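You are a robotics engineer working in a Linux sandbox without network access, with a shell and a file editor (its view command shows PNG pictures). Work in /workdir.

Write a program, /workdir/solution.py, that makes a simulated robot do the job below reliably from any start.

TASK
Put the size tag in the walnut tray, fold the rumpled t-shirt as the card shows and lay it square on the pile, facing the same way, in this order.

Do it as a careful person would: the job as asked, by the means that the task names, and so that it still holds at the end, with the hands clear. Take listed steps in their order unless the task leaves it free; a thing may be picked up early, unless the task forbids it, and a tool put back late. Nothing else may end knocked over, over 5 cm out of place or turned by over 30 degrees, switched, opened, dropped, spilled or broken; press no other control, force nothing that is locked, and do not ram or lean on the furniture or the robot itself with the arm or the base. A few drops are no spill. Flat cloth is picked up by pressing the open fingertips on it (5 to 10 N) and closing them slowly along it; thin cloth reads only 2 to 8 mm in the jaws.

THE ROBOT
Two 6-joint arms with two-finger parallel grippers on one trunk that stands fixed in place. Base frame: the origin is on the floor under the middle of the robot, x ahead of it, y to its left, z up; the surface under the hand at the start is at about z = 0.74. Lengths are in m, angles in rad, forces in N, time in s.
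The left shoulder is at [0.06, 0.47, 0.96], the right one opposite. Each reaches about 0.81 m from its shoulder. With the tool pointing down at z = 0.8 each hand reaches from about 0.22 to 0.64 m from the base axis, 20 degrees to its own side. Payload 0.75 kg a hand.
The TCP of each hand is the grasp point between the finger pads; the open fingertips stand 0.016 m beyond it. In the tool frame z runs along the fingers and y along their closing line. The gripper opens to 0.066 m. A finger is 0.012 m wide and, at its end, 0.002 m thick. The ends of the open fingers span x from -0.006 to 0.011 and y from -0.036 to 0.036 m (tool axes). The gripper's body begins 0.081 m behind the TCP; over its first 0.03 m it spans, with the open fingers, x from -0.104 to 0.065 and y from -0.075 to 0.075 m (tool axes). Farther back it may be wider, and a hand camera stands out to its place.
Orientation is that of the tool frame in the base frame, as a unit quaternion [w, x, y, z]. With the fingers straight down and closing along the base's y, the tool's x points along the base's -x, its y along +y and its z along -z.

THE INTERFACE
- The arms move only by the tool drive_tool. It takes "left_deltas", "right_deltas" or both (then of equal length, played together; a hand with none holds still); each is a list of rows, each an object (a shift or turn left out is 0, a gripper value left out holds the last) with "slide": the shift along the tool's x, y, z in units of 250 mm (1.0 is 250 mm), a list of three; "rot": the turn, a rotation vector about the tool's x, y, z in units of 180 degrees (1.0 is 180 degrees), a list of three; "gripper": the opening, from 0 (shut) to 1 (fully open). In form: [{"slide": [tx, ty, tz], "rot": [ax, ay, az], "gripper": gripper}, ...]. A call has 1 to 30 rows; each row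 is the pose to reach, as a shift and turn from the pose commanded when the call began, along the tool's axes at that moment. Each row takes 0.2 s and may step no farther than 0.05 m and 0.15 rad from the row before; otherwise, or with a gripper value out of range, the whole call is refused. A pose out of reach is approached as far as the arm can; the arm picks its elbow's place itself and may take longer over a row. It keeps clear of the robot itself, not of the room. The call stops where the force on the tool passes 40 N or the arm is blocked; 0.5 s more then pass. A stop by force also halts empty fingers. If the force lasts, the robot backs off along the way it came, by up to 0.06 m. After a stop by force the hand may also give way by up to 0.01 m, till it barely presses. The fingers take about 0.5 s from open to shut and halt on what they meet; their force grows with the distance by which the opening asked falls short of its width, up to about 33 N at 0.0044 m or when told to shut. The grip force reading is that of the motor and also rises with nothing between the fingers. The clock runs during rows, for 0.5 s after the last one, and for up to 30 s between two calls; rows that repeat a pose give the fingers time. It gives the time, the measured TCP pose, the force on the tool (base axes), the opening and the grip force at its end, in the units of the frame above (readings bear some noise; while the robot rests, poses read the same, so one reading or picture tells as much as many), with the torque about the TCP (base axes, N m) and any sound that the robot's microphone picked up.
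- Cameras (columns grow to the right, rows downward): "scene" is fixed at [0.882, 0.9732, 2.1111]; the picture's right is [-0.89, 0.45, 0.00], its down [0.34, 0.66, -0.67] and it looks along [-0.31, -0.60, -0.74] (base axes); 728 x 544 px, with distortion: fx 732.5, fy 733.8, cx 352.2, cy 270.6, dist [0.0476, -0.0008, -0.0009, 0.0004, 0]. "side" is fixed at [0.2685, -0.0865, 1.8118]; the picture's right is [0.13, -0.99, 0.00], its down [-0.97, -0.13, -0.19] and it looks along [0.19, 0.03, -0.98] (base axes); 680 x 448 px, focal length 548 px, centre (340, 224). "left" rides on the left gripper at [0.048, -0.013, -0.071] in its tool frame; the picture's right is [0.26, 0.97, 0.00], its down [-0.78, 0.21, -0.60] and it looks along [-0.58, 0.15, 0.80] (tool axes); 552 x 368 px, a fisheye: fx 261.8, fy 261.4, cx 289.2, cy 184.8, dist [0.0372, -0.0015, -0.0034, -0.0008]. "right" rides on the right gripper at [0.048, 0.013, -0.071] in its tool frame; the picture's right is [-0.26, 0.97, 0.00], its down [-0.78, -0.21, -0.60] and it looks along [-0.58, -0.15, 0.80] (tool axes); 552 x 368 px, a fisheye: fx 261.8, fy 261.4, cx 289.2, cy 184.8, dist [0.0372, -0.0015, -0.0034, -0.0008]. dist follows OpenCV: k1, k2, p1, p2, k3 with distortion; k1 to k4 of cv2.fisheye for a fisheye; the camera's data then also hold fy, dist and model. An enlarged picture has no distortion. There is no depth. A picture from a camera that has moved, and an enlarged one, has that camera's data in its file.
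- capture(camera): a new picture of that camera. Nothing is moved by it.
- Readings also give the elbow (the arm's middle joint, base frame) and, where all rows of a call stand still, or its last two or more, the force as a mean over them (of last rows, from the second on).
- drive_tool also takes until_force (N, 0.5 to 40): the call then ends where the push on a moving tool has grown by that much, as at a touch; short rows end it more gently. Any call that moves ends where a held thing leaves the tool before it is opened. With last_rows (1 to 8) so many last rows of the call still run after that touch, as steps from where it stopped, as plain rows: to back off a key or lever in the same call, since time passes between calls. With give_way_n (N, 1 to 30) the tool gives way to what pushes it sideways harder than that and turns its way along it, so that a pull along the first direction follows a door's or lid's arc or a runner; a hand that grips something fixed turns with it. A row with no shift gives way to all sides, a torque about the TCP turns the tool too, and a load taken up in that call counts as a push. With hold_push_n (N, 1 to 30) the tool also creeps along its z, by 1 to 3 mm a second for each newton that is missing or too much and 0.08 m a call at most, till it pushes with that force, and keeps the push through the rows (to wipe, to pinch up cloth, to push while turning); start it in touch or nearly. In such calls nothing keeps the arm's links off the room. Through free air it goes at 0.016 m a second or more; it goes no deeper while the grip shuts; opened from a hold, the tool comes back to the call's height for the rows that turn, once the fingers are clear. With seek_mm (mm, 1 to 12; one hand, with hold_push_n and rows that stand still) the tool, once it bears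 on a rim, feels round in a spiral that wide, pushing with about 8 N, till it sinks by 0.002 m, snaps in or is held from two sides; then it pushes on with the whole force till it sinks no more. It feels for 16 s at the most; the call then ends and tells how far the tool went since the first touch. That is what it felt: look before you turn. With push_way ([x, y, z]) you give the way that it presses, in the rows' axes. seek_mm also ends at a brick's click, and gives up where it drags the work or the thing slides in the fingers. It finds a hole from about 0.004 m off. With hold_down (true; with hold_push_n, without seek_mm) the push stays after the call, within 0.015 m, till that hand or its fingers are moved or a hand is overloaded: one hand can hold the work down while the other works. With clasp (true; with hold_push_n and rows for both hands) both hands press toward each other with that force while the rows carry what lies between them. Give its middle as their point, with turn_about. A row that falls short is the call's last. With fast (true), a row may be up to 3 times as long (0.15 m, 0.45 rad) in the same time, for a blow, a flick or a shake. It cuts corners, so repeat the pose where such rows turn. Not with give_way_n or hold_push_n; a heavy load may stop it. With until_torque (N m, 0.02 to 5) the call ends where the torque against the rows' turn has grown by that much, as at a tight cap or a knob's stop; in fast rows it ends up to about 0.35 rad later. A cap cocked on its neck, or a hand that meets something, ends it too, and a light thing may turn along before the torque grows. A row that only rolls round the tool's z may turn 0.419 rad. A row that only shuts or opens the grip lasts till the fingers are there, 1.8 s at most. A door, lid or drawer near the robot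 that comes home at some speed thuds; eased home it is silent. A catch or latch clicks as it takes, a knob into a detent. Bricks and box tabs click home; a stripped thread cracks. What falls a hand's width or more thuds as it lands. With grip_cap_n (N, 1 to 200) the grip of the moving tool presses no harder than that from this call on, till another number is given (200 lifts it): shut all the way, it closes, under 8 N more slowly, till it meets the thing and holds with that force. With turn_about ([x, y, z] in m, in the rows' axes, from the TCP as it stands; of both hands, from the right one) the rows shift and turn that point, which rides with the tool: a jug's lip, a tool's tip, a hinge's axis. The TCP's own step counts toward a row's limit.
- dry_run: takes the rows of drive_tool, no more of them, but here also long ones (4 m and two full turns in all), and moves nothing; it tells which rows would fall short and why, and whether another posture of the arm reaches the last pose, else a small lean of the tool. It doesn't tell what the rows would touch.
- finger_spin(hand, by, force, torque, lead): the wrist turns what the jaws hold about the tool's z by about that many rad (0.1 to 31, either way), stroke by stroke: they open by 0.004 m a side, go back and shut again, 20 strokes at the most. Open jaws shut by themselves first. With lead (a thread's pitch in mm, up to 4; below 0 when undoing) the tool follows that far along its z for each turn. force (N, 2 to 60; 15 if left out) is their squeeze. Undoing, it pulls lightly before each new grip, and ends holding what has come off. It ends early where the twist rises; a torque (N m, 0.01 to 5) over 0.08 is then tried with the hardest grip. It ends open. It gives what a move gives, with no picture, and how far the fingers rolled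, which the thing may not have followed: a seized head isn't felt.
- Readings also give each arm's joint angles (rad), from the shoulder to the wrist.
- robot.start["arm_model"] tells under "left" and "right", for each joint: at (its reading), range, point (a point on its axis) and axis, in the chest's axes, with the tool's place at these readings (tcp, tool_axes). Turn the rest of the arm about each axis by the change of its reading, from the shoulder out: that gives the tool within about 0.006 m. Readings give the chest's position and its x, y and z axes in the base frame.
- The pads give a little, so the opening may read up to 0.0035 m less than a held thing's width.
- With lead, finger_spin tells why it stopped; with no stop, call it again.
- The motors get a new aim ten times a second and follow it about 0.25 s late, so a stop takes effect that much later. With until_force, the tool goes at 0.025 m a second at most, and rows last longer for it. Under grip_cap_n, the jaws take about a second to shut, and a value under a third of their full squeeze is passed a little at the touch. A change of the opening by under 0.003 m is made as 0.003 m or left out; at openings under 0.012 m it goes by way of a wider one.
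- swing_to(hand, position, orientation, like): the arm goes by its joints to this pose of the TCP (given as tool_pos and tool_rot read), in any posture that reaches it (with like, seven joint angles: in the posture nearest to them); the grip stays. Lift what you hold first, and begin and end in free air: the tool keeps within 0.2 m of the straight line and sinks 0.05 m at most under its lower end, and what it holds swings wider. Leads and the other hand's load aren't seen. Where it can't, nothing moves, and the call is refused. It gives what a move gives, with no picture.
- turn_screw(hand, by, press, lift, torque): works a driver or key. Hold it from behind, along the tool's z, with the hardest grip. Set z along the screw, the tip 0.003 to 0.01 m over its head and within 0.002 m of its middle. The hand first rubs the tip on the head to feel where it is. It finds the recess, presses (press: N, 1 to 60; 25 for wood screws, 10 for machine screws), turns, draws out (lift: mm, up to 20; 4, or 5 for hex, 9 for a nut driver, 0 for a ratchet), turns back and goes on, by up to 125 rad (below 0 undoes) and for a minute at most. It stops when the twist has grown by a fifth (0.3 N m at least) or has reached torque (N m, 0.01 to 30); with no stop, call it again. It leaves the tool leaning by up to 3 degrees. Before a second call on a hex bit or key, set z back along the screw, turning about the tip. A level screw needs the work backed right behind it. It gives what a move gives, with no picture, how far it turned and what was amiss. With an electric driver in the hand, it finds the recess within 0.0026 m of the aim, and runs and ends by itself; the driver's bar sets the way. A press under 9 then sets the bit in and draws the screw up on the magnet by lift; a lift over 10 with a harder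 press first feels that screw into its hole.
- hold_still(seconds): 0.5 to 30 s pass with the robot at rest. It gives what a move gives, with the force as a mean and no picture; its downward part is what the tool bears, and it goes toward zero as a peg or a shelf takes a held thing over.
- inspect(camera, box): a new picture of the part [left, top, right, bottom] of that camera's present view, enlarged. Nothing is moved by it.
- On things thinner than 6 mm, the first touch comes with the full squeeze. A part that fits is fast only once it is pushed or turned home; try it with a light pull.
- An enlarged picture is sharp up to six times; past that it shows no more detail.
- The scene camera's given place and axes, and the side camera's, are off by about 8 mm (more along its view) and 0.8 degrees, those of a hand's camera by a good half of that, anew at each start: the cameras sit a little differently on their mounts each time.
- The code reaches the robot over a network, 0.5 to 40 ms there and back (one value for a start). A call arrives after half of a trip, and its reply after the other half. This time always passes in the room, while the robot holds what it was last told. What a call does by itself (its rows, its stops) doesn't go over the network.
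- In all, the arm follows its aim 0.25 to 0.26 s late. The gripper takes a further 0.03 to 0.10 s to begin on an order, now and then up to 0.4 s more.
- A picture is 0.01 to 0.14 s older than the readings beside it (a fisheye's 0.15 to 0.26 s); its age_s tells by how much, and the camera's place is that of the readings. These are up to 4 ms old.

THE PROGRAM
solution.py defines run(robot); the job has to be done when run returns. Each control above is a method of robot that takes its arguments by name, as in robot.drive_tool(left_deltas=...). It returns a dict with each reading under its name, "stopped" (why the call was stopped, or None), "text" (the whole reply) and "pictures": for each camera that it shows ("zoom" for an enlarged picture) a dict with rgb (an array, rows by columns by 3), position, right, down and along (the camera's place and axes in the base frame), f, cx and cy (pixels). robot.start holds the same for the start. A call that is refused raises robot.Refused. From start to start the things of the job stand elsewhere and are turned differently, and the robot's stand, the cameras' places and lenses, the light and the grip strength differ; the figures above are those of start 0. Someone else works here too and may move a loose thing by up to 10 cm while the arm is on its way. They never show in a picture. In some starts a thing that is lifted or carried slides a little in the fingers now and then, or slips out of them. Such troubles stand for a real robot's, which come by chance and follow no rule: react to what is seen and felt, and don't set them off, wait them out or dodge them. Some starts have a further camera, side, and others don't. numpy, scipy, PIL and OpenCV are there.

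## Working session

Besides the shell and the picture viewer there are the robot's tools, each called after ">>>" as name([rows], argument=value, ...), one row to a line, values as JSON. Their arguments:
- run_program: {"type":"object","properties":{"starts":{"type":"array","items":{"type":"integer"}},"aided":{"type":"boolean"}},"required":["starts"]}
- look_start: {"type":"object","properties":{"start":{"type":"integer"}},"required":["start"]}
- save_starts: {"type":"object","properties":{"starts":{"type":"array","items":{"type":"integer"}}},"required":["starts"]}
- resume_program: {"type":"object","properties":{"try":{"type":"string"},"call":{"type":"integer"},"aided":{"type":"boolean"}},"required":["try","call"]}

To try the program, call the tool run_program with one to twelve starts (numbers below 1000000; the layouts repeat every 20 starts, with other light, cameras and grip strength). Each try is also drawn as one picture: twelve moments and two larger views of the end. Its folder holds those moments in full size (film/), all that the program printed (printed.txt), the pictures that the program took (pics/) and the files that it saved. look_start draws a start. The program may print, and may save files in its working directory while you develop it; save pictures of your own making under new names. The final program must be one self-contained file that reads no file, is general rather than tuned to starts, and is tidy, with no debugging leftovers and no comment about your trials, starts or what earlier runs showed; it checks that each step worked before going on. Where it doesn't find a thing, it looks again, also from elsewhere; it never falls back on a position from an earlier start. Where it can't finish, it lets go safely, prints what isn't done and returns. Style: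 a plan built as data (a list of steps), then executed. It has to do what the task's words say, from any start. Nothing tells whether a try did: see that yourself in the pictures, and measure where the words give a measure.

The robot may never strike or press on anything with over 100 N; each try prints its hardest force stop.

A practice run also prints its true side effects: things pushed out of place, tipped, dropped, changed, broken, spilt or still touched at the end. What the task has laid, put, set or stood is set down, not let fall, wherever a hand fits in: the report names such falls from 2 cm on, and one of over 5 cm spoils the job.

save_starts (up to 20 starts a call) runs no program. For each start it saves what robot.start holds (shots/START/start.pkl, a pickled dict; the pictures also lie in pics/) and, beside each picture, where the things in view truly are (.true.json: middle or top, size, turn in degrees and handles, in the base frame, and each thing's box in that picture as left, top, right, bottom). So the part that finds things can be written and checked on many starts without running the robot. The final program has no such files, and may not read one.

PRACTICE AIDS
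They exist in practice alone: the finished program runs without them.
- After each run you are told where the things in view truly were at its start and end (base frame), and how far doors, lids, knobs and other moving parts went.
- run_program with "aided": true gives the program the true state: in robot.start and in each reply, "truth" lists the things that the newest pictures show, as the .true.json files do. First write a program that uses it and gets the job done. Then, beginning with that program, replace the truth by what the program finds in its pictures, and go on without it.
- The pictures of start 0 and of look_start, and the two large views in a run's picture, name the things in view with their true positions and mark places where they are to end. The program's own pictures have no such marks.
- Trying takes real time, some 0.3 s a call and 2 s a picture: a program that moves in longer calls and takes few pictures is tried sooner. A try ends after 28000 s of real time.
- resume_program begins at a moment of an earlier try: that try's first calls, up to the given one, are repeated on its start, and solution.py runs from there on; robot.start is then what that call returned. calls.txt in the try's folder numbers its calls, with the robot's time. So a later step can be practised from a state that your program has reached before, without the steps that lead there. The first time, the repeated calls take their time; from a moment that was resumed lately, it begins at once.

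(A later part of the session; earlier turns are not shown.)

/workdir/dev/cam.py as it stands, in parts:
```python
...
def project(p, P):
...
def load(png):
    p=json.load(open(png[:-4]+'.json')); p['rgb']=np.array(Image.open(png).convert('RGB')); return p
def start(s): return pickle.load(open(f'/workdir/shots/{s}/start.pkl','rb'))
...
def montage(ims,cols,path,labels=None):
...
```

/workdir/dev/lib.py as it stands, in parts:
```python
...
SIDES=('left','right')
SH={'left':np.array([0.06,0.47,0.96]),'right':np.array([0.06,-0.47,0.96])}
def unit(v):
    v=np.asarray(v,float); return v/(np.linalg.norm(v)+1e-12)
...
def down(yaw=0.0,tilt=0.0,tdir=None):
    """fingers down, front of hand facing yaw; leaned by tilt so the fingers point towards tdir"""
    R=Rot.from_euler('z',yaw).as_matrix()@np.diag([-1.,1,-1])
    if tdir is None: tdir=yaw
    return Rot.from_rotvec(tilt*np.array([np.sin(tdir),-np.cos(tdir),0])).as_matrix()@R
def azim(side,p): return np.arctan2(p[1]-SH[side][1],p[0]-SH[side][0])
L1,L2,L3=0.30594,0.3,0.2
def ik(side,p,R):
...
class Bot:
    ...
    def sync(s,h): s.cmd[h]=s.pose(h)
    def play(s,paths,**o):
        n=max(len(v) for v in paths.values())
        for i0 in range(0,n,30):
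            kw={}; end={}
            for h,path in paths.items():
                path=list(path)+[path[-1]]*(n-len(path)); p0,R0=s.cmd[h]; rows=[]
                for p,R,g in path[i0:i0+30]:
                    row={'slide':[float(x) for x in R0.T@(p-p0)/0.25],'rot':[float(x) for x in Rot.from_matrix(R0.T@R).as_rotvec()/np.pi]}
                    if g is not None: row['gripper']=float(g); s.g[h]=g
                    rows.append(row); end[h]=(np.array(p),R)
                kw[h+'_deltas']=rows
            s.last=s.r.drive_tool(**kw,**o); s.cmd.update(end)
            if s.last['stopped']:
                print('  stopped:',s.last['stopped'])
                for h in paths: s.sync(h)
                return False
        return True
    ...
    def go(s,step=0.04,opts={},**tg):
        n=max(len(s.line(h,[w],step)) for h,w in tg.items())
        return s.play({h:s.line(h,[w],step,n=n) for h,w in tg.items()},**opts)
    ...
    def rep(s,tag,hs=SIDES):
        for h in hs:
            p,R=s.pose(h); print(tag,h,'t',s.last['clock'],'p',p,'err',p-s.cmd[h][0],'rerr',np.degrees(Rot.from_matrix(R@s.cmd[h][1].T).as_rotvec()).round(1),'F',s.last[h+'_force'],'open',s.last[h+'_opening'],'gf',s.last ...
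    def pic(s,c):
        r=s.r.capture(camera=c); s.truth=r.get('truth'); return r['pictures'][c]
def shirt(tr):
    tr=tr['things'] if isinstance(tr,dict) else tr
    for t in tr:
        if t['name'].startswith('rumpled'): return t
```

View /workdir/v/a.png

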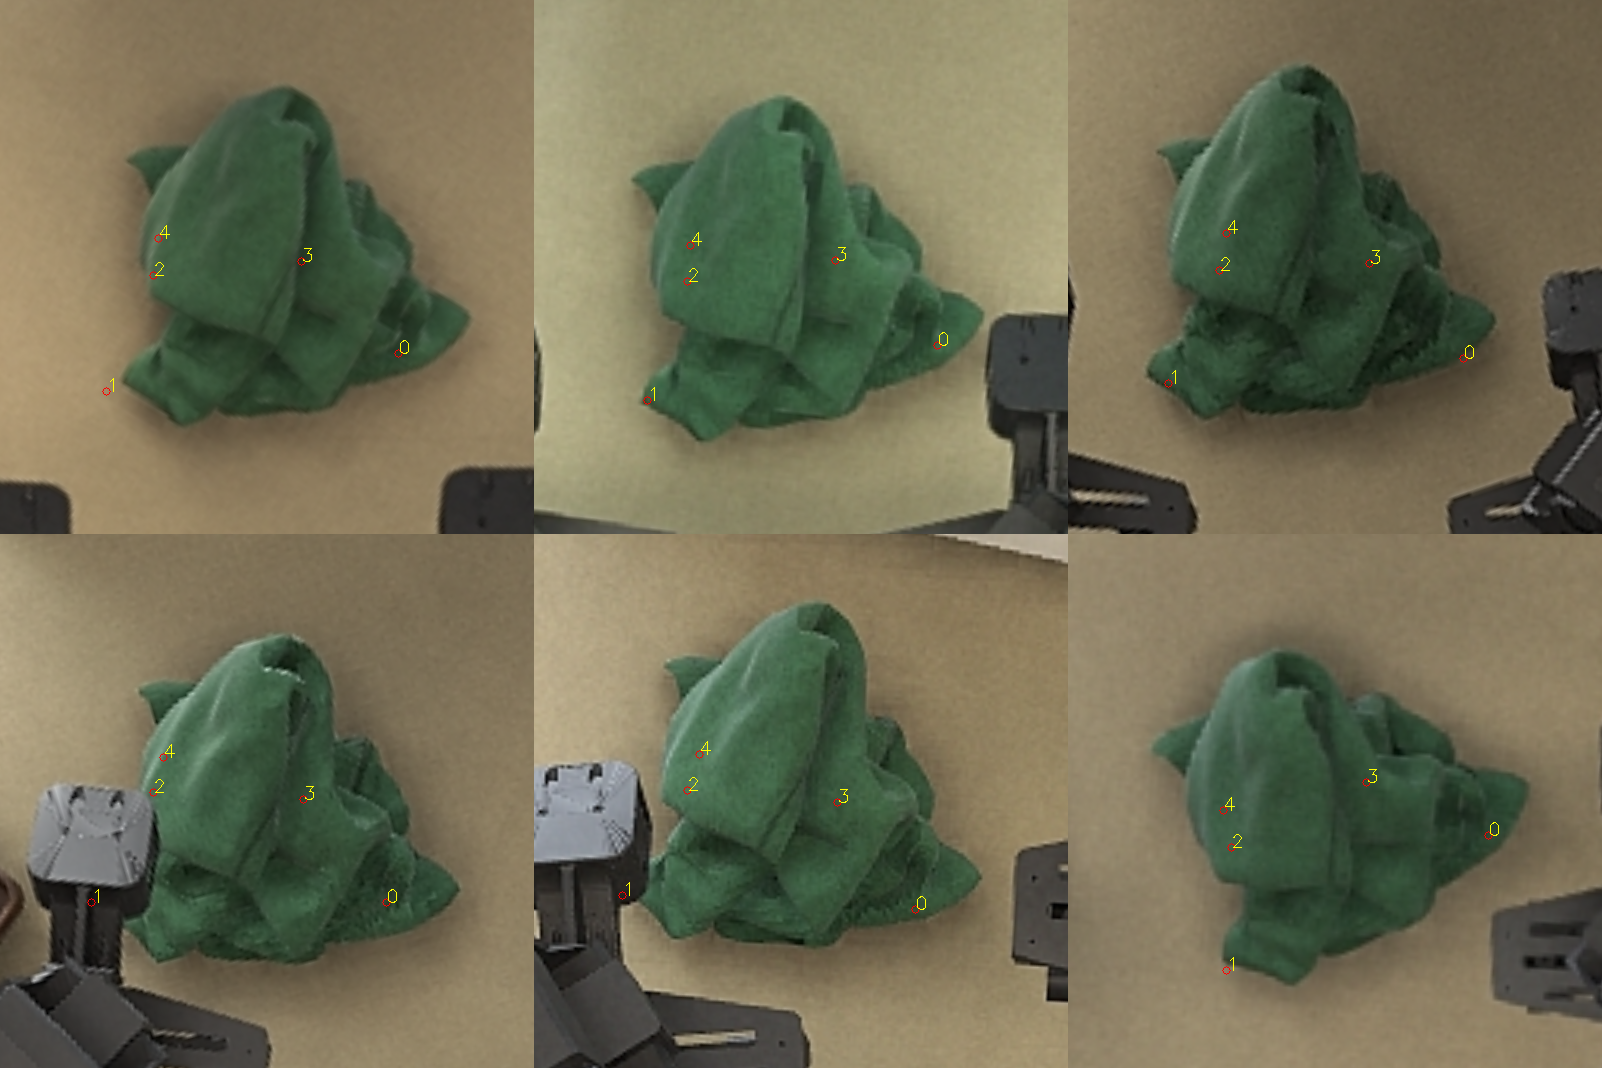

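View /workdir/v/b.png

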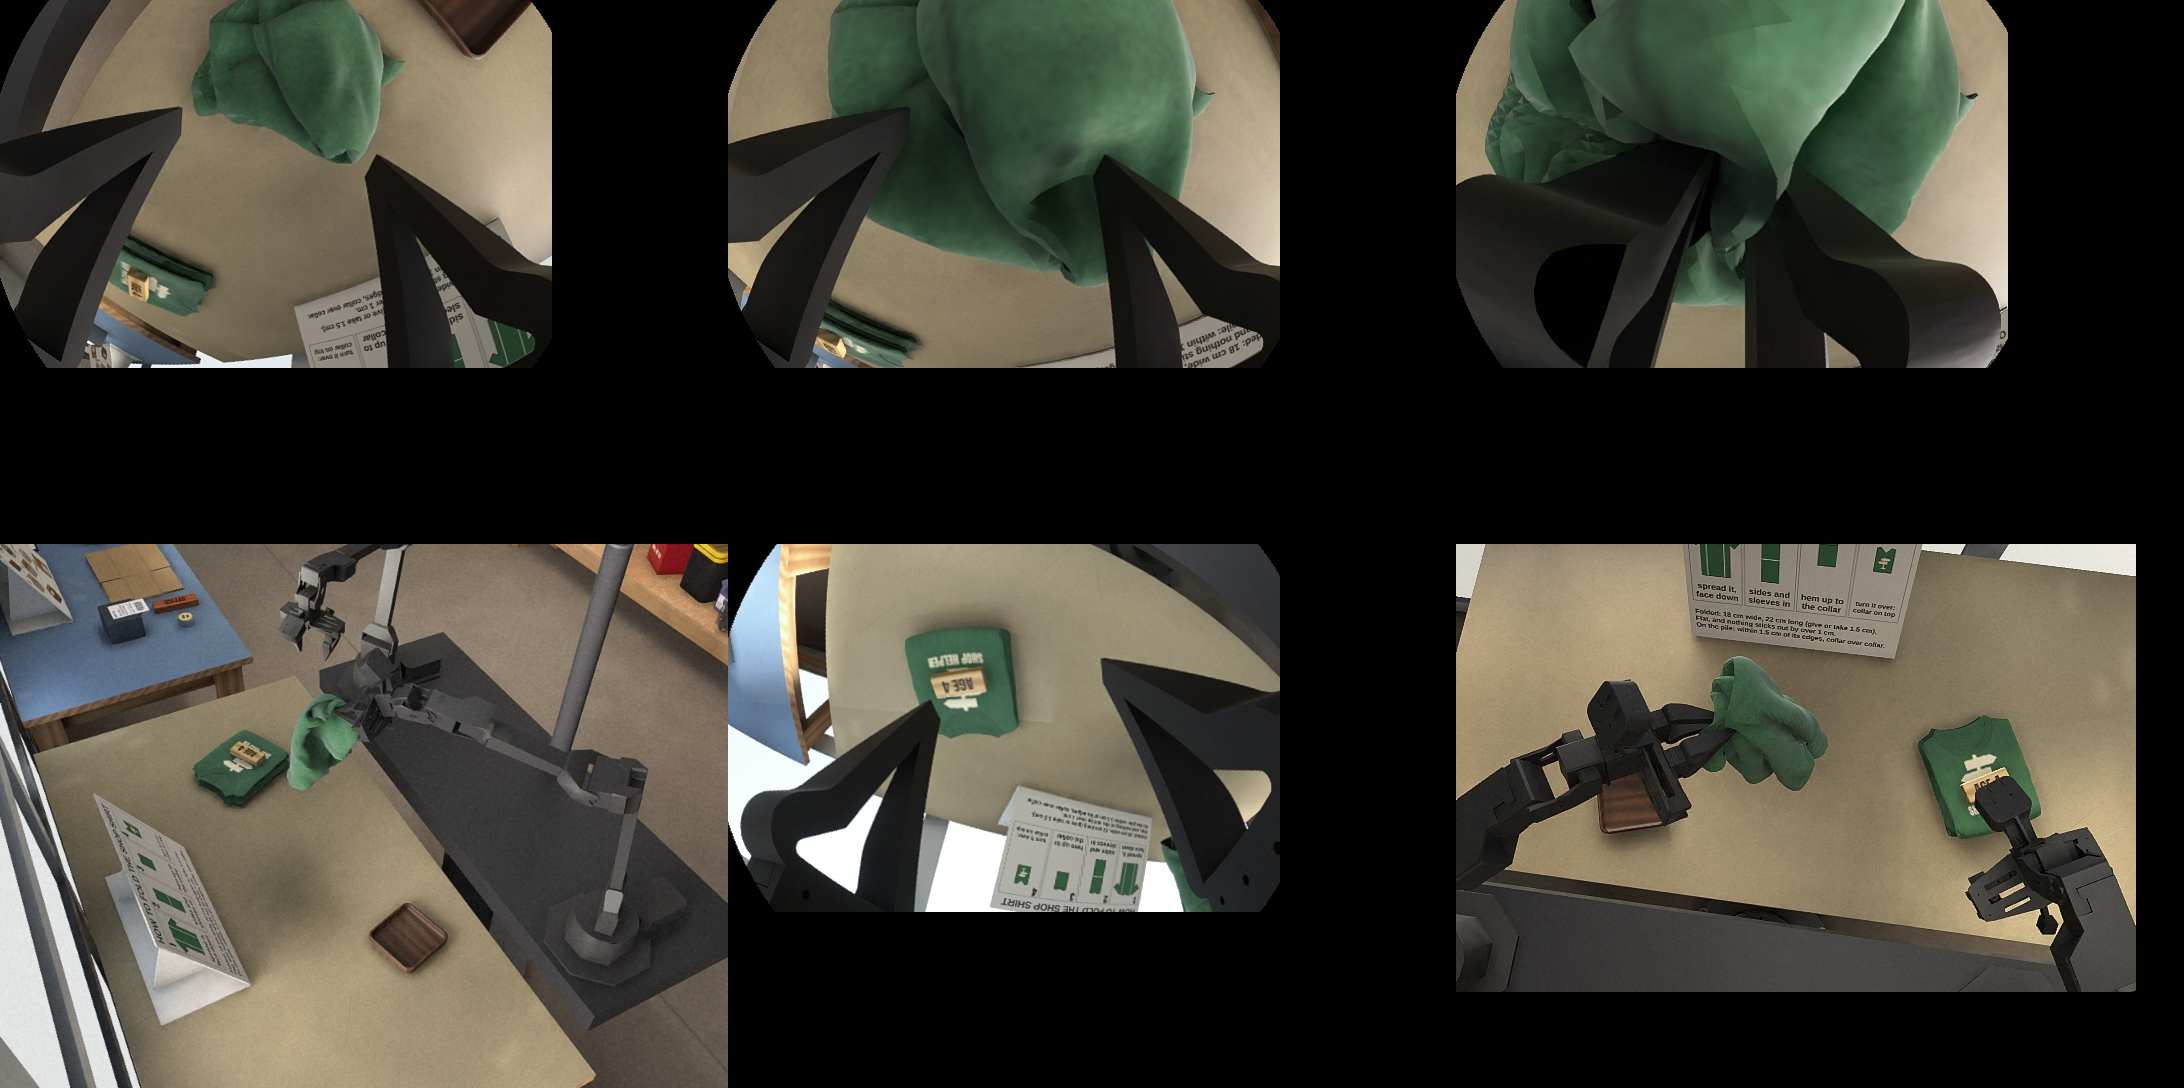

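```bash
cd /workdir/dev; python3 - <<'EOF'
import re
s=open('lib.py').read()
s=s.replace("""            if s.last['stopped']:""","""            extra=[l for l in s.last['text'].split('\\n') if not l.startswith(('left_','right_','chest','clock','left joints','right joints','stopped'))]
            if extra: print('  note:',extra)
            if s.last['stopped']:""")
s+='''
def reach_tilt(h,p,margin=0.585):
    for t in np.arange(0,0.9,0.05):
        R=down(azim(h,p),t); w=np.asarray(p)-R[:,2]*L3-SH[h]; q=ik(h,p,R)
        if q is not None and q[1]<1.15 and np.linalg.norm(w)<0.595: return t
    return 0.9
'''
open('lib.py','w').write(s)
EOF
cat > ../solution.py <<'EOF'
import sys; sys.path.insert(0,'/workdir/dev')
from lib import *
def run(robot):
    b=Bot(robot); T0=time.time(); print('start',T0)
    t=shirt(robot.start['truth'])
    oc=np.array(t['own_corners']); c=np.array(t['centre'])
    P={'left':oc[1],'right':oc[0]}; R={}
    for h in SIDES:
        P[h]=P[h]+0.012*unit((c-P[h])*[1,1,0]); P[h][2]=0.756
        R[h]=down(azim(h,P[h]),max(0.3,reach_tilt(h,P[h])))
    b.go(**{h:(P[h]+[0,0,0.12],R[h]) for h in SIDES}); b.rep('above')
    b.go(**{h:(P[h]+[0,0,0.005],R[h]) for h in SIDES}); b.rep('low')
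    for h in SIDES: b.pic(h)
    b.play({h:[(*b.cmd[h],1)]*5 for h in SIDES},hold_push_n=6); b.rep('press')
    b.play({h:[(*b.cmd[h],g) for g in (0.75,0.5,0.25,0,0)] for h in SIDES},hold_push_n=6); b.rep('closed'); print(time.time()-T0)
    for h in SIDES: b.pic(h); b.sync(h)
    b.go(**{h:(P[h]+[0,0,0.1],R[h]) for h in SIDES}); b.rep('lift')
    for h in SIDES: b.sync(h)
    b.go(left=([0.42,0.13,1.27],down(-0.8,1.0)),right=([0.42,-0.13,1.27],down(0.8,1.0))); b.rep('up')
    b.pic('scene'); print(shirt(b.truth)); b.pic('side'); b.pic('left'); b.pic('right'); print('end',time.time(),time.time()-T0)
EOF
(for i in $(seq 1 40); do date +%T; top -b -n1 | sed -n 8,11p; sleep 10; done > /tmp/top.log 2>&1 &)
```

```text
(no output)
```

>>> run_program(starts=[0,8,10,19], aided=true)

```text
start 0: the program ran to its end; ended at 17 s after 14 calls; force stops 0; side effects: shirt is still touched; picture: runs/004_start0/film.png
truly, at the start (base frame, m): size tag middle [0.476, -0.416, 0.791], turned -61.0 degrees; walnut tray top [0.371, 0.249, 0.745], turned -74.0 degrees; rumpled green t-shirt middle [0.363, 0.039, 0.773], its own corners (two of the hem, then the upper outer ends) [[0.317, -0.043, 0.742], [0.282, 0.13, 0.745], [0.353, 0.107, 0.741], [0.368, 0.018, 0.741]], the middle of its top edge [0.375, 0.106, 0.742], 18% lying open; folded green t-shirt middle [0.501, -0.411, 0.771], turned -66.0 degrees; folded green t-shirt middle [0.508, -0.404, 0.75], turned -68.0 degrees; walnut tray middle [0.371, 0.249, 0.751], turned -74.0 degrees
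truly, at the end (base frame, m): size tag middle [0.476, -0.416, 0.791], turned -61.0 degrees; walnut tray top [0.371, 0.249, 0.745], turned -74.0 degrees; rumpled green t-shirt middle [0.444, -0.038, 1.145], its own corners (two of the hem, then the upper outer ends) [[0.414, -0.137, 1.239], [0.423, 0.132, 1.259], [0.439, 0.126, 0.989], [0.391, -0.108, 1.068]], the middle of its top edge [0.451, -0.081, 0.973], 14% lying open
start 1798191514.7626998
above left t 2.4 p [0.2903 0.1193 0.8823] err [ 0.0003 -0.0017  0.0063] rerr [-0.4 -0.4 -0. ] F [1.5, -2.1, 2.5] open 0.0661 gf 0.1
above right t 2.4 p [ 0.3249 -0.0314  0.882 ] err [0.002  0.0011 0.006 ] rerr [ 0.3 -0.8 -0.3] F [1.3, 0.5, 2.2] open 0.0661 gf 0.0
low left t 3.6 p [0.2918 0.1173 0.7675] err [ 0.0018 -0.0037  0.0065] rerr [-0.5 -0.3  0.1] F [0.1, -1.0, 2.3] open 0.0661 gf 0.0
low right t 3.6 p [ 0.3254 -0.03    0.7678] err [0.0025 0.0025 0.0068] rerr [ 0.3 -0.6 -0.1] F [0.0, 1.0, 2.2] open 0.0661 gf 0.1
press left t 5.2 p [0.2915 0.118  0.7595] err [ 0.0015 -0.003  -0.0015] rerr [-0.4 -0.1  0.4] F [-6.0, 9.5, 17.1] open 0.0661 gf 0.0
press right t 5.2 p [ 0.3266 -0.0285  0.7643] err [0.0037 0.004  0.0033] rerr [ 0.5 -0.8 -0.1] F [-1.4, -3.1, 10.4] open 0.0659 gf 0.1
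closed left t 12.9 p [0.2927 0.1143 0.7592] err [ 0.0027 -0.0067 -0.0018] rerr [-0.8 -0.7  0. ] F [-1.4, 2.8, 10.1] open 0.0025 gf 25.4
closed right t 12.9 p [ 0.3277 -0.0262  0.7619] err [0.0048 0.0063 0.0009] rerr [ 0.8 -1.   0. ] F [-1.8, -1.4, 8.9] open 0.0088 gf 6.8
102.06968283653259
lift left t 14.2 p [0.2862 0.1269 0.8418] err [-0.0038  0.0059 -0.0142] rerr [ 1.6  1.2 -0.3] F [-0.9, -1.0, -5.1] open 0.0025 gf 25.3
lift right t 14.2 p [ 0.3198 -0.039   0.8338] err [-0.0031 -0.0065 -0.0222] rerr [-2.4  1.3 -0.1] F [-0.7, -0.1, -5.0] open 0.0086 gf 5.8
up left t 17.1 p [0.4162 0.1342 1.2762] err [-0.0038  0.0042  0.0062] rerr [-0.9 -0.3 -0.3] F [-5.2, 2.5, -5.8] open 0.0025 gf 25.5
up right t 17.1 p [ 0.4188 -0.1353  1.2688] err [-0.0012 -0.0053 -0.0012] rerr [0.8 0.5 0.6] F [-0.4, 1.5, -4.6] open 0.0085 gf 5.6
{'name': 'rumpled green t-shirt', 'centre': [0.444, -0.038, 1.144], 'corners': [[0.399, -0.151, 1.257], [0.424, -0.166, 1.241], [0.442, 0.134, 1.001], [0.421, 0.133, 1.267]], 'top_z': 1.295, 'own_corners': [[0.414, -0.137, 1.238], [0.422, 0.132, 1.259], [0.435, 0.126, 0.989], [0.389, -0.103, 1.067]], 'lies_open': 0.14, 'neck': [0.449, -0.081, 0.972]}
end 1798191658.0130715 143.2503719329834

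start 8: the program ran to its end; ended at 22 s after 14 calls; force stops 0; side effects: shirt is still touched; picture: runs/004_start8/film.png
truly, at the start (base frame, m): size tag middle [0.501, -0.35, 0.791], turned -86.0 degrees; walnut tray top [0.351, 0.353, 0.745], turned -79.0 degrees; rumpled green t-shirt middle [0.443, 0.085, 0.773], its own corners (two of the hem, then the upper outer ends) [[0.364, 0.033, 0.742], [0.412, 0.203, 0.745], [0.465, 0.15, 0.741], [0.437, 0.064, 0.741]], the middle of its top edge [0.484, 0.139, 0.742], 18% lying open; walnut tray middle [0.351, 0.353, 0.751], turned -79.0 degrees; folded green t-shirt middle [0.525, -0.356, 0.771], turned -91.0 degrees; folded green t-shirt middle [0.536, -0.354, 0.75], turned -94.0 degrees; folding card middle [0.743, 0.002, 0.873], turned -81.0 degrees
truly, at the end (base frame, m): size tag middle [0.501, -0.35, 0.791], turned -86.0 degrees; walnut tray top [0.351, 0.353, 0.745], turned -79.0 degrees; rumpled green t-shirt middle [0.438, -0.021, 1.161], its own corners (two of the hem, then the upper outer ends) [[0.415, -0.129, 1.245], [0.419, 0.13, 1.257], [0.377, 0.12, 1.044], [0.443, -0.154, 1.069]], the middle of its top edge [0.465, -0.04, 0.979], 15% lying open
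start 1798191511.2567227
above left t 2.3 p [0.4151 0.1894 0.8744] err [ 0.0001 -0.002  -0.0016] rerr [ 0.3  0.5 -0.1] F [4.5, -4.0, -0.4] open 0.0659 gf 0.1
above right t 2.3 p [0.3738 0.0351 0.878 ] err [-0.0002 -0.0045  0.002 ] rerr [-0.6  0.  -0.5] F [-3.2, -6.4, 1.0] open 0.0659 gf 0.1
low left t 3.5 p [0.4178 0.1873 0.7669] err [ 0.0028 -0.0041  0.0059] rerr [-0.5 -0.3 -0.1] F [1.8, -0.9, 2.1] open 0.0659 gf 0.0
low right t 3.5 p [0.3761 0.041  0.7688] err [0.0021 0.0014 0.0078] rerr [ 0.1 -0.4 -0.1] F [0.7, 1.2, 2.0] open 0.0659 gf 0.0
press left t 5.1 p [0.4183 0.1868 0.761 ] err [ 0.0033 -0.0046  0.    ] rerr [-0.7 -0.4  0.1] F [-4.3, 2.3, 11.8] open 0.0659 gf 0.0
press right t 5.1 p [0.3768 0.0421 0.7613] err [0.0028 0.0025 0.0003] rerr [-0.  -0.6  0.8] F [-5.1, -8.4, 9.1] open 0.0659 gf 0.1
closed left t 17.1 p [0.4183 0.1831 0.7613] err [ 0.0033 -0.0083  0.0003] rerr [-0.9 -0.6 -0.2] F [-2.9, 1.7, 9.8] open 0.0057 gf 6.3
closed right t 17.1 p [0.3687 0.0496 0.7608] err [-0.0053  0.01   -0.0002] rerr [ 0.3 -0.3  0.9] F [-5.1, -5.6, 8.7] open 0.0073 gf 8.5
129.5357916355133
lift left t 18.3 p [0.4105 0.1987 0.8372] err [-0.0045  0.0073 -0.0188] rerr [1.4 1.4 0.3] F [-0.6, 0.5, -4.2] open 0.0054 gf 4.5
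lift right t 18.3 p [0.3774 0.0292 0.8297] err [ 0.0034 -0.0104 -0.0263] rerr [-2.   1.  -0.8] F [1.1, 1.5, -4.1] open 0.0067 gf 6.5
up left t 21.3 p [0.4127 0.1304 1.2776] err [-0.0073  0.0004  0.0076] rerr [-0.7 -0.4 -0.5] F [-4.1, 1.2, -6.6] open 0.0054 gf 4.9
up right t 21.3 p [ 0.4174 -0.1326  1.2708] err [-0.0026 -0.0026  0.0008] rerr [0.9 0.5 0.8] F [1.4, 4.3, -2.4] open 0.007 gf 7.3
{'name': 'rumpled green t-shirt', 'centre': [0.435, -0.022, 1.16], 'corners': [[0.351, 0.122, 1.06], [0.399, -0.157, 1.244], [0.466, -0.142, 1.152], [0.414, 0.135, 1.261]], 'top_z': 1.296, 'own_corners': [[0.415, -0.129, 1.244], [0.419, 0.13, 1.256], [0.358, 0.115, 1.048], [0.445, -0.148, 1.067]], 'lies_open': 0.15, 'neck': [0.466, -0.043, 0.979]}
end 1798191681.4839547 170.22723245620728

start 10: the program ran to its end; ended at 17 s after 14 calls; force stops 0; side effects: shirt is still touched; picture: runs/004_start10/film.png
truly, at the start (base frame, m): size tag middle [0.53, -0.365, 0.791], turned -96.0 degrees; walnut tray top [0.401, 0.24, 0.745], turned -79.0 degrees; rumpled green t-shirt middle [0.545, -0.029, 0.773], its own corners (two of the hem, then the upper outer ends) [[0.493, -0.108, 0.742], [0.47, 0.067, 0.745], [0.54, 0.039, 0.741], [0.548, -0.05, 0.741]], the middle of its top edge [0.562, 0.036, 0.742], 18% lying open; walnut tray middle [0.401, 0.24, 0.751], turned -79.0 degrees
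truly, at the end (base frame, m): size tag middle [0.53, -0.365, 0.791], turned -96.0 degrees; walnut tray top [0.401, 0.24, 0.745], turned -79.0 degrees; rumpled green t-shirt middle [0.446, -0.058, 1.145], its own corners (two of the hem, then the upper outer ends) [[0.421, -0.137, 1.244], [0.425, 0.13, 1.241], [0.444, 0.077, 0.985], [0.451, -0.16, 1.044]], the middle of its top edge [0.441, -0.124, 0.992], 13% lying open
start 1798191512.657571
above left t 2.4 p [0.4763 0.0585 0.8768] err [-0.0011  0.001   0.0008] rerr [-0.   0.4  0.2] F [-8.1, 7.3, -1.0] open 0.066 gf 0.1
above right t 2.4 p [ 0.4975 -0.0997  0.8754] err [-0.0021 -0.0017 -0.0006] rerr [-0.2  0.7  0.1] F [-6.1, -6.3, 1.3] open 0.066 gf 0.0
low left t 3.5 p [0.4789 0.0558 0.7675] err [ 0.0015 -0.0017  0.0065] rerr [-0.5  0.1  0.1] F [0.4, -0.7, 2.4] open 0.066 gf 0.1
low right t 3.5 p [ 0.5013 -0.0955  0.7669] err [0.0017 0.0025 0.0059] rerr [ 0.5 -0.  -0.1] F [0.8, 1.2, 2.6] open 0.066 gf 0.1
press left t 5.2 p [0.4803 0.0545 0.765 ] err [ 0.0029 -0.003   0.004 ] rerr [-0.6 -0.1  0.1] F [-4.0, 5.6, 9.9] open 0.0658 gf 0.2
press right t 5.2 p [ 0.5024 -0.0944  0.7607] err [ 0.0028  0.0036 -0.0003] rerr [ 0.5 -0.  -0.4] F [-8.9, -6.5, 10.7] open 0.066 gf 0.2
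closed left t 12.7 p [0.481  0.0508 0.762 ] err [ 0.0036 -0.0067  0.001 ] rerr [-1.1 -0.5 -0.2] F [-2.8, 1.9, 9.2] open 0.0039 gf 4.2
closed right t 12.7 p [ 0.499  -0.0863  0.7621] err [-0.0006  0.0117  0.0011] rerr [ 0.9 -0.4  0.4] F [-5.8, -4.3, 9.2] open 0.0067 gf 21.1
99.26883435249329
lift left t 13.9 p [0.4714 0.0623 0.8298] err [-0.006   0.0048 -0.0262] rerr [2.1 2.1 0. ] F [-0.3, 0.6, -4.1] open 0.0037 gf 4.1
lift right t 13.9 p [ 0.4952 -0.1056  0.8289] err [-0.0044 -0.0076 -0.0271] rerr [-1.9  2.   0.1] F [0.3, 0.5, -4.6] open 0.0065 gf 20.3
up left t 16.8 p [0.4139 0.1317 1.2706] err [-0.0061  0.0017  0.0006] rerr [-0.3 -0.2 -0.3] F [-0.5, -1.9, -3.2] open 0.0039 gf 4.0
up right t 16.8 p [ 0.4163 -0.1334  1.2718] err [-0.0037 -0.0034  0.0018] rerr [ 0.2 -0.2 -0.1] F [0.0, 2.2, -3.3] open 0.0064 gf 20.2
{'name': 'rumpled green t-shirt', 'centre': [0.446, -0.059, 1.145], 'corners': [[0.418, 0.133, 1.248], [0.402, -0.156, 1.26], [0.468, -0.177, 1.124], [0.425, 0.13, 1.241]], 'top_z': 1.294, 'own_corners': [[0.422, -0.137, 1.244], [0.425, 0.13, 1.241], [0.431, 0.075, 0.985], [0.451, -0.166, 1.045]], 'lies_open': 0.13, 'neck': [0.448, -0.13, 0.991]}
end 1798191654.293308 141.63573718070984

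start 19: the program ran to its end; ended at 17 s after 14 calls; force stops 0; side effects: shirt is still touched; picture: runs/004_start19/film.png
truly, at the start (base frame, m): size tag middle [0.489, -0.399, 0.791], turned -88.0 degrees; walnut tray top [0.429, 0.316, 0.745], turned -91.0 degrees; rumpled green t-shirt middle [0.527, -0.002, 0.773], its own corners (two of the hem, then the upper outer ends) [[0.48, -0.084, 0.742], [0.447, 0.09, 0.745], [0.518, 0.066, 0.741], [0.531, -0.023, 0.741]], the middle of its top edge [0.54, 0.064, 0.742], 18% lying open; walnut tray middle [0.429, 0.316, 0.751], turned -91.0 degrees; folded green t-shirt middle [0.514, -0.405, 0.771], turned -92.0 degrees; folded green t-shirt middle [0.524, -0.404, 0.75], turned -95.0 degrees
truly, at the end (base frame, m): size tag middle [0.489, -0.399, 0.791], turned -88.0 degrees; walnut tray top [0.429, 0.316, 0.745], turned -91.0 degrees; rumpled green t-shirt middle [0.436, -0.04, 1.149], its own corners (two of the hem, then the upper outer ends) [[0.404, -0.137, 1.252], [0.413, 0.126, 1.252], [0.428, 0.122, 1.021], [0.394, -0.125, 1.04]], the middle of its top edge [0.411, -0.073, 0.982], 12% lying open
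start 1798191512.9131398
above left t 1.9 p [0.4532 0.083  0.8798] err [-0.0017  0.0021  0.0038] rerr [0.2 0.1 0.3] F [-2.7, 2.8, 1.1] open 0.0661 gf 0.0
above right t 1.9 p [ 0.4835 -0.073   0.8765] err [-0.0025  0.0006  0.0005] rerr [-0.1  0.2 -0. ] F [-4.6, -5.5, 0.8] open 0.0661 gf 0.0
low left t 3.0 p [0.4556 0.0798 0.766 ] err [ 0.0007 -0.0011  0.005 ] rerr [-0.2 -0.3  0.2] F [0.5, -1.1, 2.0] open 0.0661 gf 0.0
low right t 3.0 p [ 0.4853 -0.0707  0.7671] err [-0.0007  0.0029  0.0061] rerr [ 0.6 -0.2  0.2] F [1.0, 0.2, 2.4] open 0.0661 gf 0.1
press left t 4.5 p [0.4571 0.0774 0.7611] err [ 0.0022 -0.0035  0.0001] rerr [-0.7 -0.3  0. ] F [-4.7, 4.6, 7.9] open 0.0659 gf 0.1
press right t 4.5 p [ 0.487  -0.0687  0.7586] err [ 0.001   0.0049 -0.0024] rerr [ 0.8 -0.3  0.1] F [-5.1, -4.4, 7.4] open 0.0661 gf 0.0
closed left t 12.4 p [0.4556 0.0726 0.7609] err [ 0.0007 -0.0083 -0.0001] rerr [-1.  -0.4 -0.4] F [-4.0, 3.3, 8.5] open 0.0068 gf 3.5
closed right t 12.4 p [ 0.4865 -0.0635  0.7595] err [ 0.0005  0.0101 -0.0015] rerr [ 0.9 -0.5  0.4] F [-3.4, -1.4, 9.5] open 0.0086 gf 10.6
117.85272693634033
lift left t 14.1 p [0.4511 0.0862 0.8317] err [-0.0038  0.0053 -0.0243] rerr [1.8 1.5 0.2] F [-0.4, -1.1, -3.9] open 0.0032 gf 32.7
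lift right t 14.1 p [ 0.4817 -0.0807  0.829 ] err [-0.0043 -0.0071 -0.027 ] rerr [-1.7  2.1 -0.2] F [1.1, 0.9, -3.4] open 0.0079 gf 8.7
up left t 17.1 p [0.4121 0.1286 1.2691] err [-0.0079 -0.0014 -0.0009] rerr [-0.2 -0.1 -0.8] F [0.7, -3.4, -4.1] open 0.0034 gf 33.2
up right t 17.1 p [ 0.4129 -0.1294  1.2685] err [-0.0071  0.0006 -0.0015] rerr [ 0.1 -0.2  0.8] F [1.7, 4.2, -3.2] open 0.0077 gf 7.2
{'name': 'rumpled green t-shirt', 'centre': [0.437, -0.04, 1.149], 'corners': [[0.385, -0.144, 1.071], [0.467, -0.164, 1.023], [0.461, 0.127, 1.017], [0.411, 0.127, 1.262]], 'top_z': 1.297, 'own_corners': [[0.404, -0.137, 1.252], [0.413, 0.126, 1.252], [0.427, 0.125, 1.022], [0.395, -0.132, 1.04]], 'lies_open': 0.13, 'neck': [0.409, -0.071, 0.982]}
end 1798191677.5905147 164.67737555503845
```

```bash
cd /workdir; sed -n 20,45p /tmp/top.log; for r in runs/00[4-7]*; do echo $r; cut -c1-330 $r/printed.txt; done
```

```text
    1 root      10 -10   65336  13596   9144 S   4.6   0.3   0:03.14 process_a+
09:38:42
    1 root      10 -10   67068  14784   9144 S   0.0   0.4   0:03.25 process_a+
    2 root      20   0       0      0      0 S   0.0   0.0   0:00.00 kthreadd
    3 root      20   0       0      0      0 S   0.0   0.0   0:00.00 pool_work+
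    4 root       0 -20       0      0      0 I   0.0   0.0   0:00.00 kworker/R+
09:38:52
    1 root      10 -10   66460  14180   9144 S   0.0   0.3   0:03.26 process_a+
    2 root      20   0       0      0      0 S   0.0   0.0   0:00.00 kthreadd
    3 root      20   0       0      0      0 S   0.0   0.0   0:00.00 pool_work+
    4 root       0 -20       0      0      0 I   0.0   0.0   0:00.00 kworker/R+
09:39:02
  435 root      20   0   20996  15264   5552 S   4.9   0.4   0:04.50 python3.13
 1266 agent     20   0    8484   5540   3288 R   4.9   0.1   0:00.01 top
    1 root      10 -10   66460  14180   9144 S   0.0   0.3   0:03.27 process_a+
    2 root      20   0       0      0      0 S   0.0   0.0   0:00.00 kthreadd
09:39:12
    1 root      10 -10   66460  14180   9144 S   0.0   0.3   0:03.28 process_a+
    2 root      20   0       0      0      0 S   0.0   0.0   0:00.00 kthreadd
    3 root      20   0       0      0      0 S   0.0   0.0   0:00.00 pool_work+
    4 root       0 -20       0      0      0 I   0.0   0.0   0:00.00 kworker/R+
09:39:23
 1240 agent     20   0  251864  74160  33908 S   4.9   1.8   0:01.01 python3.13
    1 root      10 -10   66460  14180   9144 S   0.0   0.3   0:03.28 process_a+
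    2 root      20   0       0      0      0 S   0.0   0.0   0:00.00 kthreadd
    3 root      20   0       0      0      0 S   0.0   0.0   0:00.00 pool_work+
runs/004_start0
start 1798191514.7626998
above left t 2.4 p [0.2903 0.1193 0.8823] err [ 0.0003 -0.0017  0.0063] rerr [-0.4 -0.4 -0. ] F [1.5, -2.1, 2.5] open 0.0661 gf 0.1
above right t 2.4 p [ 0.3249 -0.0314  0.882 ] err [0.002  0.0011 0.006 ] rerr [ 0.3 -0.8 -0.3] F [1.3, 0.5, 2.2] open 0.0661 gf 0.0
low left t 3.6 p [0.2918 0.1173 0.7675] err [ 0.0018 -0.0037  0.0065] rerr [-0.5 -0.3  0.1] F [0.1, -1.0, 2.3] open 0.0661 gf 0.0
low right t 3.6 p [ 0.3254 -0.03    0.7678] err [0.0025 0.0025 0.0068] rerr [ 0.3 -0.6 -0.1] F [0.0, 1.0, 2.2] open 0.0661 gf 0.1
press left t 5.2 p [0.2915 0.118  0.7595] err [ 0.0015 -0.003  -0.0015] rerr [-0.4 -0.1  0.4] F [-6.0, 9.5, 17.1] open 0.0661 gf 0.0
press right t 5.2 p [ 0.3266 -0.0285  0.7643] err [0.0037 0.004  0.0033] rerr [ 0.5 -0.8 -0.1] F [-1.4, -3.1, 10.4] open 0.0659 gf 0.1
closed left t 12.9 p [0.2927 0.1143 0.7592] err [ 0.0027 -0.0067 -0.0018] rerr [-0.8 -0.7  0. ] F [-1.4, 2.8, 10.1] open 0.0025 gf 25.4
closed right t 12.9 p [ 0.3277 -0.0262  0.7619] err [0.0048 0.0063 0.0009] rerr [ 0.8 -1.   0. ] F [-1.8, -1.4, 8.9] open 0.0088 gf 6.8
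102.06968283653259
lift left t 14.2 p [0.2862 0.1269 0.8418] err [-0.0038  0.0059 -0.0142] rerr [ 1.6  1.2 -0.3] F [-0.9, -1.0, -5.1] open 0.0025 gf 25.3
lift right t 14.2 p [ 0.3198 -0.039   0.8338] err [-0.0031 -0.0065 -0.0222] rerr [-2.4  1.3 -0.1] F [-0.7, -0.1, -5.0] open 0.0086 gf 5.8
up left t 17.1 p [0.4162 0.1342 1.2762] err [-0.0038  0.0042  0.0062] rerr [-0.9 -0.3 -0.3] F [-5.2, 2.5, -5.8] open 0.0025 gf 25.5
up right t 17.1 p [ 0.4188 -0.1353  1.2688] err [-0.0012 -0.0053 -0.0012] rerr [0.8 0.5 0.6] F [-0.4, 1.5, -4.6] open 0.0085 gf 5.6
{'name': 'rumpled green t-shirt', 'centre': [0.444, -0.038, 1.144], 'corners': [[0.399, -0.151, 1.257], [0.424, -0.166, 1.241], [0.442, 0.134, 1.001], [0.421, 0.133, 1.267]], 'top_z': 1.295, 'own_corners': [[0.414, -0.137, 1.238], [0.422, 0.132, 1.259], [0.435, 0.126, 0.989], [0.389, -0.103, 1.067]], 'lies_open': 0.14, 'neck': [
end 1798191658.0130715 143.2503719329834
runs/004_start10
start 1798191512.657571
above left t 2.4 p [0.4763 0.0585 0.8768] err [-0.0011  0.001   0.0008] rerr [-0.   0.4  0.2] F [-8.1, 7.3, -1.0] open 0.066 gf 0.1
above right t 2.4 p [ 0.4975 -0.0997  0.8754] err [-0.0021 -0.0017 -0.0006] rerr [-0.2  0.7  0.1] F [-6.1, -6.3, 1.3] open 0.066 gf 0.0
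low left t 3.5 p [0.4789 0.0558 0.7675] err [ 0.0015 -0.0017  0.0065] rerr [-0.5  0.1  0.1] F [0.4, -0.7, 2.4] open 0.066 gf 0.1
low right t 3.5 p [ 0.5013 -0.0955  0.7669] err [0.0017 0.0025 0.0059] rerr [ 0.5 -0.  -0.1] F [0.8, 1.2, 2.6] open 0.066 gf 0.1
press left t 5.2 p [0.4803 0.0545 0.765 ] err [ 0.0029 -0.003   0.004 ] rerr [-0.6 -0.1  0.1] F [-4.0, 5.6, 9.9] open 0.0658 gf 0.2
press right t 5.2 p [ 0.5024 -0.0944  0.7607] err [ 0.0028  0.0036 -0.0003] rerr [ 0.5 -0.  -0.4] F [-8.9, -6.5, 10.7] open 0.066 gf 0.2
closed left t 12.7 p [0.481  0.0508 0.762 ] err [ 0.0036 -0.0067  0.001 ] rerr [-1.1 -0.5 -0.2] F [-2.8, 1.9, 9.2] open 0.0039 gf 4.2
closed right t 12.7 p [ 0.499  -0.0863  0.7621] err [-0.0006  0.0117  0.0011] rerr [ 0.9 -0.4  0.4] F [-5.8, -4.3, 9.2] open 0.0067 gf 21.1
99.26883435249329
lift left t 13.9 p [0.4714 0.0623 0.8298] err [-0.006   0.0048 -0.0262] rerr [2.1 2.1 0. ] F [-0.3, 0.6, -4.1] open 0.0037 gf 4.1
lift right t 13.9 p [ 0.4952 -0.1056  0.8289] err [-0.0044 -0.0076 -0.0271] rerr [-1.9  2.   0.1] F [0.3, 0.5, -4.6] open 0.0065 gf 20.3
up left t 16.8 p [0.4139 0.1317 1.2706] err [-0.0061  0.0017  0.0006] rerr [-0.3 -0.2 -0.3] F [-0.5, -1.9, -3.2] open 0.0039 gf 4.0
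up right t 16.8 p [ 0.4163 -0.1334  1.2718] err [-0.0037 -0.0034  0.0018] rerr [ 0.2 -0.2 -0.1] F [0.0, 2.2, -3.3] open 0.0064 gf 20.2
{'name': 'rumpled green t-shirt', 'centre': [0.446, -0.059, 1.145], 'corners': [[0.418, 0.133, 1.248], [0.402, -0.156, 1.26], [0.468, -0.177, 1.124], [0.425, 0.13, 1.241]], 'top_z': 1.294, 'own_corners': [[0.422, -0.137, 1.244], [0.425, 0.13, 1.241], [0.431, 0.075, 0.985], [0.451, -0.166, 1.045]], 'lies_open': 0.13, 'neck': [0.4
end 1798191654.293308 141.63573718070984
runs/004_start19
start 1798191512.9131398
above left t 1.9 p [0.4532 0.083  0.8798] err [-0.0017  0.0021  0.0038] rerr [0.2 0.1 0.3] F [-2.7, 2.8, 1.1] open 0.0661 gf 0.0
above right t 1.9 p [ 0.4835 -0.073   0.8765] err [-0.0025  0.0006  0.0005] rerr [-0.1  0.2 -0. ] F [-4.6, -5.5, 0.8] open 0.0661 gf 0.0
low left t 3.0 p [0.4556 0.0798 0.766 ] err [ 0.0007 -0.0011  0.005 ] rerr [-0.2 -0.3  0.2] F [0.5, -1.1, 2.0] open 0.0661 gf 0.0
low right t 3.0 p [ 0.4853 -0.0707  0.7671] err [-0.0007  0.0029  0.0061] rerr [ 0.6 -0.2  0.2] F [1.0, 0.2, 2.4] open 0.0661 gf 0.1
press left t 4.5 p [0.4571 0.0774 0.7611] err [ 0.0022 -0.0035  0.0001] rerr [-0.7 -0.3  0. ] F [-4.7, 4.6, 7.9] open 0.0659 gf 0.1
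press right t 4.5 p [ 0.487  -0.0687  0.7586] err [ 0.001   0.0049 -0.0024] rerr [ 0.8 -0.3  0.1] F [-5.1, -4.4, 7.4] open 0.0661 gf 0.0
closed left t 12.4 p [0.4556 0.0726 0.7609] err [ 0.0007 -0.0083 -0.0001] rerr [-1.  -0.4 -0.4] F [-4.0, 3.3, 8.5] open 0.0068 gf 3.5
closed right t 12.4 p [ 0.4865 -0.0635  0.7595] err [ 0.0005  0.0101 -0.0015] rerr [ 0.9 -0.5  0.4] F [-3.4, -1.4, 9.5] open 0.0086 gf 10.6
117.85272693634033
lift left t 14.1 p [0.4511 0.0862 0.8317] err [-0.0038  0.0053 -0.0243] rerr [1.8 1.5 0.2] F [-0.4, -1.1, -3.9] open 0.0032 gf 32.7
lift right t 14.1 p [ 0.4817 -0.0807  0.829 ] err [-0.0043 -0.0071 -0.027 ] rerr [-1.7  2.1 -0.2] F [1.1, 0.9, -3.4] open 0.0079 gf 8.7
up left t 17.1 p [0.4121 0.1286 1.2691] err [-0.0079 -0.0014 -0.0009] rerr [-0.2 -0.1 -0.8] F [0.7, -3.4, -4.1] open 0.0034 gf 33.2
up right t 17.1 p [ 0.4129 -0.1294  1.2685] err [-0.0071  0.0006 -0.0015] rerr [ 0.1 -0.2  0.8] F [1.7, 4.2, -3.2] open 0.0077 gf 7.2
{'name': 'rumpled green t-shirt', 'centre': [0.437, -0.04, 1.149], 'corners': [[0.385, -0.144, 1.071], [0.467, -0.164, 1.023], [0.461, 0.127, 1.017], [0.411, 0.127, 1.262]], 'top_z': 1.297, 'own_corners': [[0.404, -0.137, 1.252], [0.413, 0.126, 1.252], [0.427, 0.125, 1.022], [0.395, -0.132, 1.04]], 'lies_open': 0.13, 'neck': [0.
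end 1798191677.5905147 164.67737555503845
runs/004_start8
start 1798191511.2567227
above left t 2.3 p [0.4151 0.1894 0.8744] err [ 0.0001 -0.002  -0.0016] rerr [ 0.3  0.5 -0.1] F [4.5, -4.0, -0.4] open 0.0659 gf 0.1
above right t 2.3 p [0.3738 0.0351 0.878 ] err [-0.0002 -0.0045  0.002 ] rerr [-0.6  0.  -0.5] F [-3.2, -6.4, 1.0] open 0.0659 gf 0.1
low left t 3.5 p [0.4178 0.1873 0.7669] err [ 0.0028 -0.0041  0.0059] rerr [-0.5 -0.3 -0.1] F [1.8, -0.9, 2.1] open 0.0659 gf 0.0
low right t 3.5 p [0.3761 0.041  0.7688] err [0.0021 0.0014 0.0078] rerr [ 0.1 -0.4 -0.1] F [0.7, 1.2, 2.0] open 0.0659 gf 0.0
press left t 5.1 p [0.4183 0.1868 0.761 ] err [ 0.0033 -0.0046  0.    ] rerr [-0.7 -0.4  0.1] F [-4.3, 2.3, 11.8] open 0.0659 gf 0.0
press right t 5.1 p [0.3768 0.0421 0.7613] err [0.0028 0.0025 0.0003] rerr [-0.  -0.6  0.8] F [-5.1, -8.4, 9.1] open 0.0659 gf 0.1
closed left t 17.1 p [0.4183 0.1831 0.7613] err [ 0.0033 -0.0083  0.0003] rerr [-0.9 -0.6 -0.2] F [-2.9, 1.7, 9.8] open 0.0057 gf 6.3
closed right t 17.1 p [0.3687 0.0496 0.7608] err [-0.0053  0.01   -0.0002] rerr [ 0.3 -0.3  0.9] F [-5.1, -5.6, 8.7] open 0.0073 gf 8.5
129.5357916355133
lift left t 18.3 p [0.4105 0.1987 0.8372] err [-0.0045  0.0073 -0.0188] rerr [1.4 1.4 0.3] F [-0.6, 0.5, -4.2] open 0.0054 gf 4.5
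lift right t 18.3 p [0.3774 0.0292 0.8297] err [ 0.0034 -0.0104 -0.0263] rerr [-2.   1.  -0.8] F [1.1, 1.5, -4.1] open 0.0067 gf 6.5
up left t 21.3 p [0.4127 0.1304 1.2776] err [-0.0073  0.0004  0.0076] rerr [-0.7 -0.4 -0.5] F [-4.1, 1.2, -6.6] open 0.0054 gf 4.9
up right t 21.3 p [ 0.4174 -0.1326  1.2708] err [-0.0026 -0.0026  0.0008] rerr [0.9 0.5 0.8] F [1.4, 4.3, -2.4] open 0.007 gf 7.3
{'name': 'rumpled green t-shirt', 'centre': [0.435, -0.022, 1.16], 'corners': [[0.351, 0.122, 1.06], [0.399, -0.157, 1.244], [0.466, -0.142, 1.152], [0.414, 0.135, 1.261]], 'top_z': 1.296, 'own_corners': [[0.415, -0.129, 1.244], [0.419, 0.13, 1.256], [0.358, 0.115, 1.048], [0.445, -0.148, 1.067]], 'lies_open': 0.15, 'neck': [0.4
end 1798191681.4839547 170.22723245620728
```

```bash
cd /workdir/dev; ls ../runs/004_start0/pics | grep png | tr '\n' ' '; python3 -c "
from cam import *
ims=[]
for s in [0,8,10,19]:
    for c in ['scene','side']:
        f=sorted(glob.glob(f'../runs/004_start{s}/pics/*_{c}.png'))[-1]; p=load(f)
        u=project(p,np.array([[0.43,-0.02,1.13]]))[0]; d=np.linalg.norm(np.array(p['position'])-[0.43,0,1.13]); w=p['f']*0.28/d
        M=np.array([[200/w,0,200-u[0]*200/w],[0,200/w,200-u[1]*200/w]])
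        ims.append(cv2.warpAffine(p['rgb'],M,(400,400),flags=cv2.INTER_CUBIC))
montage(ims,4,'../v/a.png')
"
```

```text
000_left.png 000_right.png 000_scene.png 000_side.png 003_left.png 004_right.png 009_left.png 010_right.png 013_scene.png 014_side.png 015_left.png 016_right.png 
```

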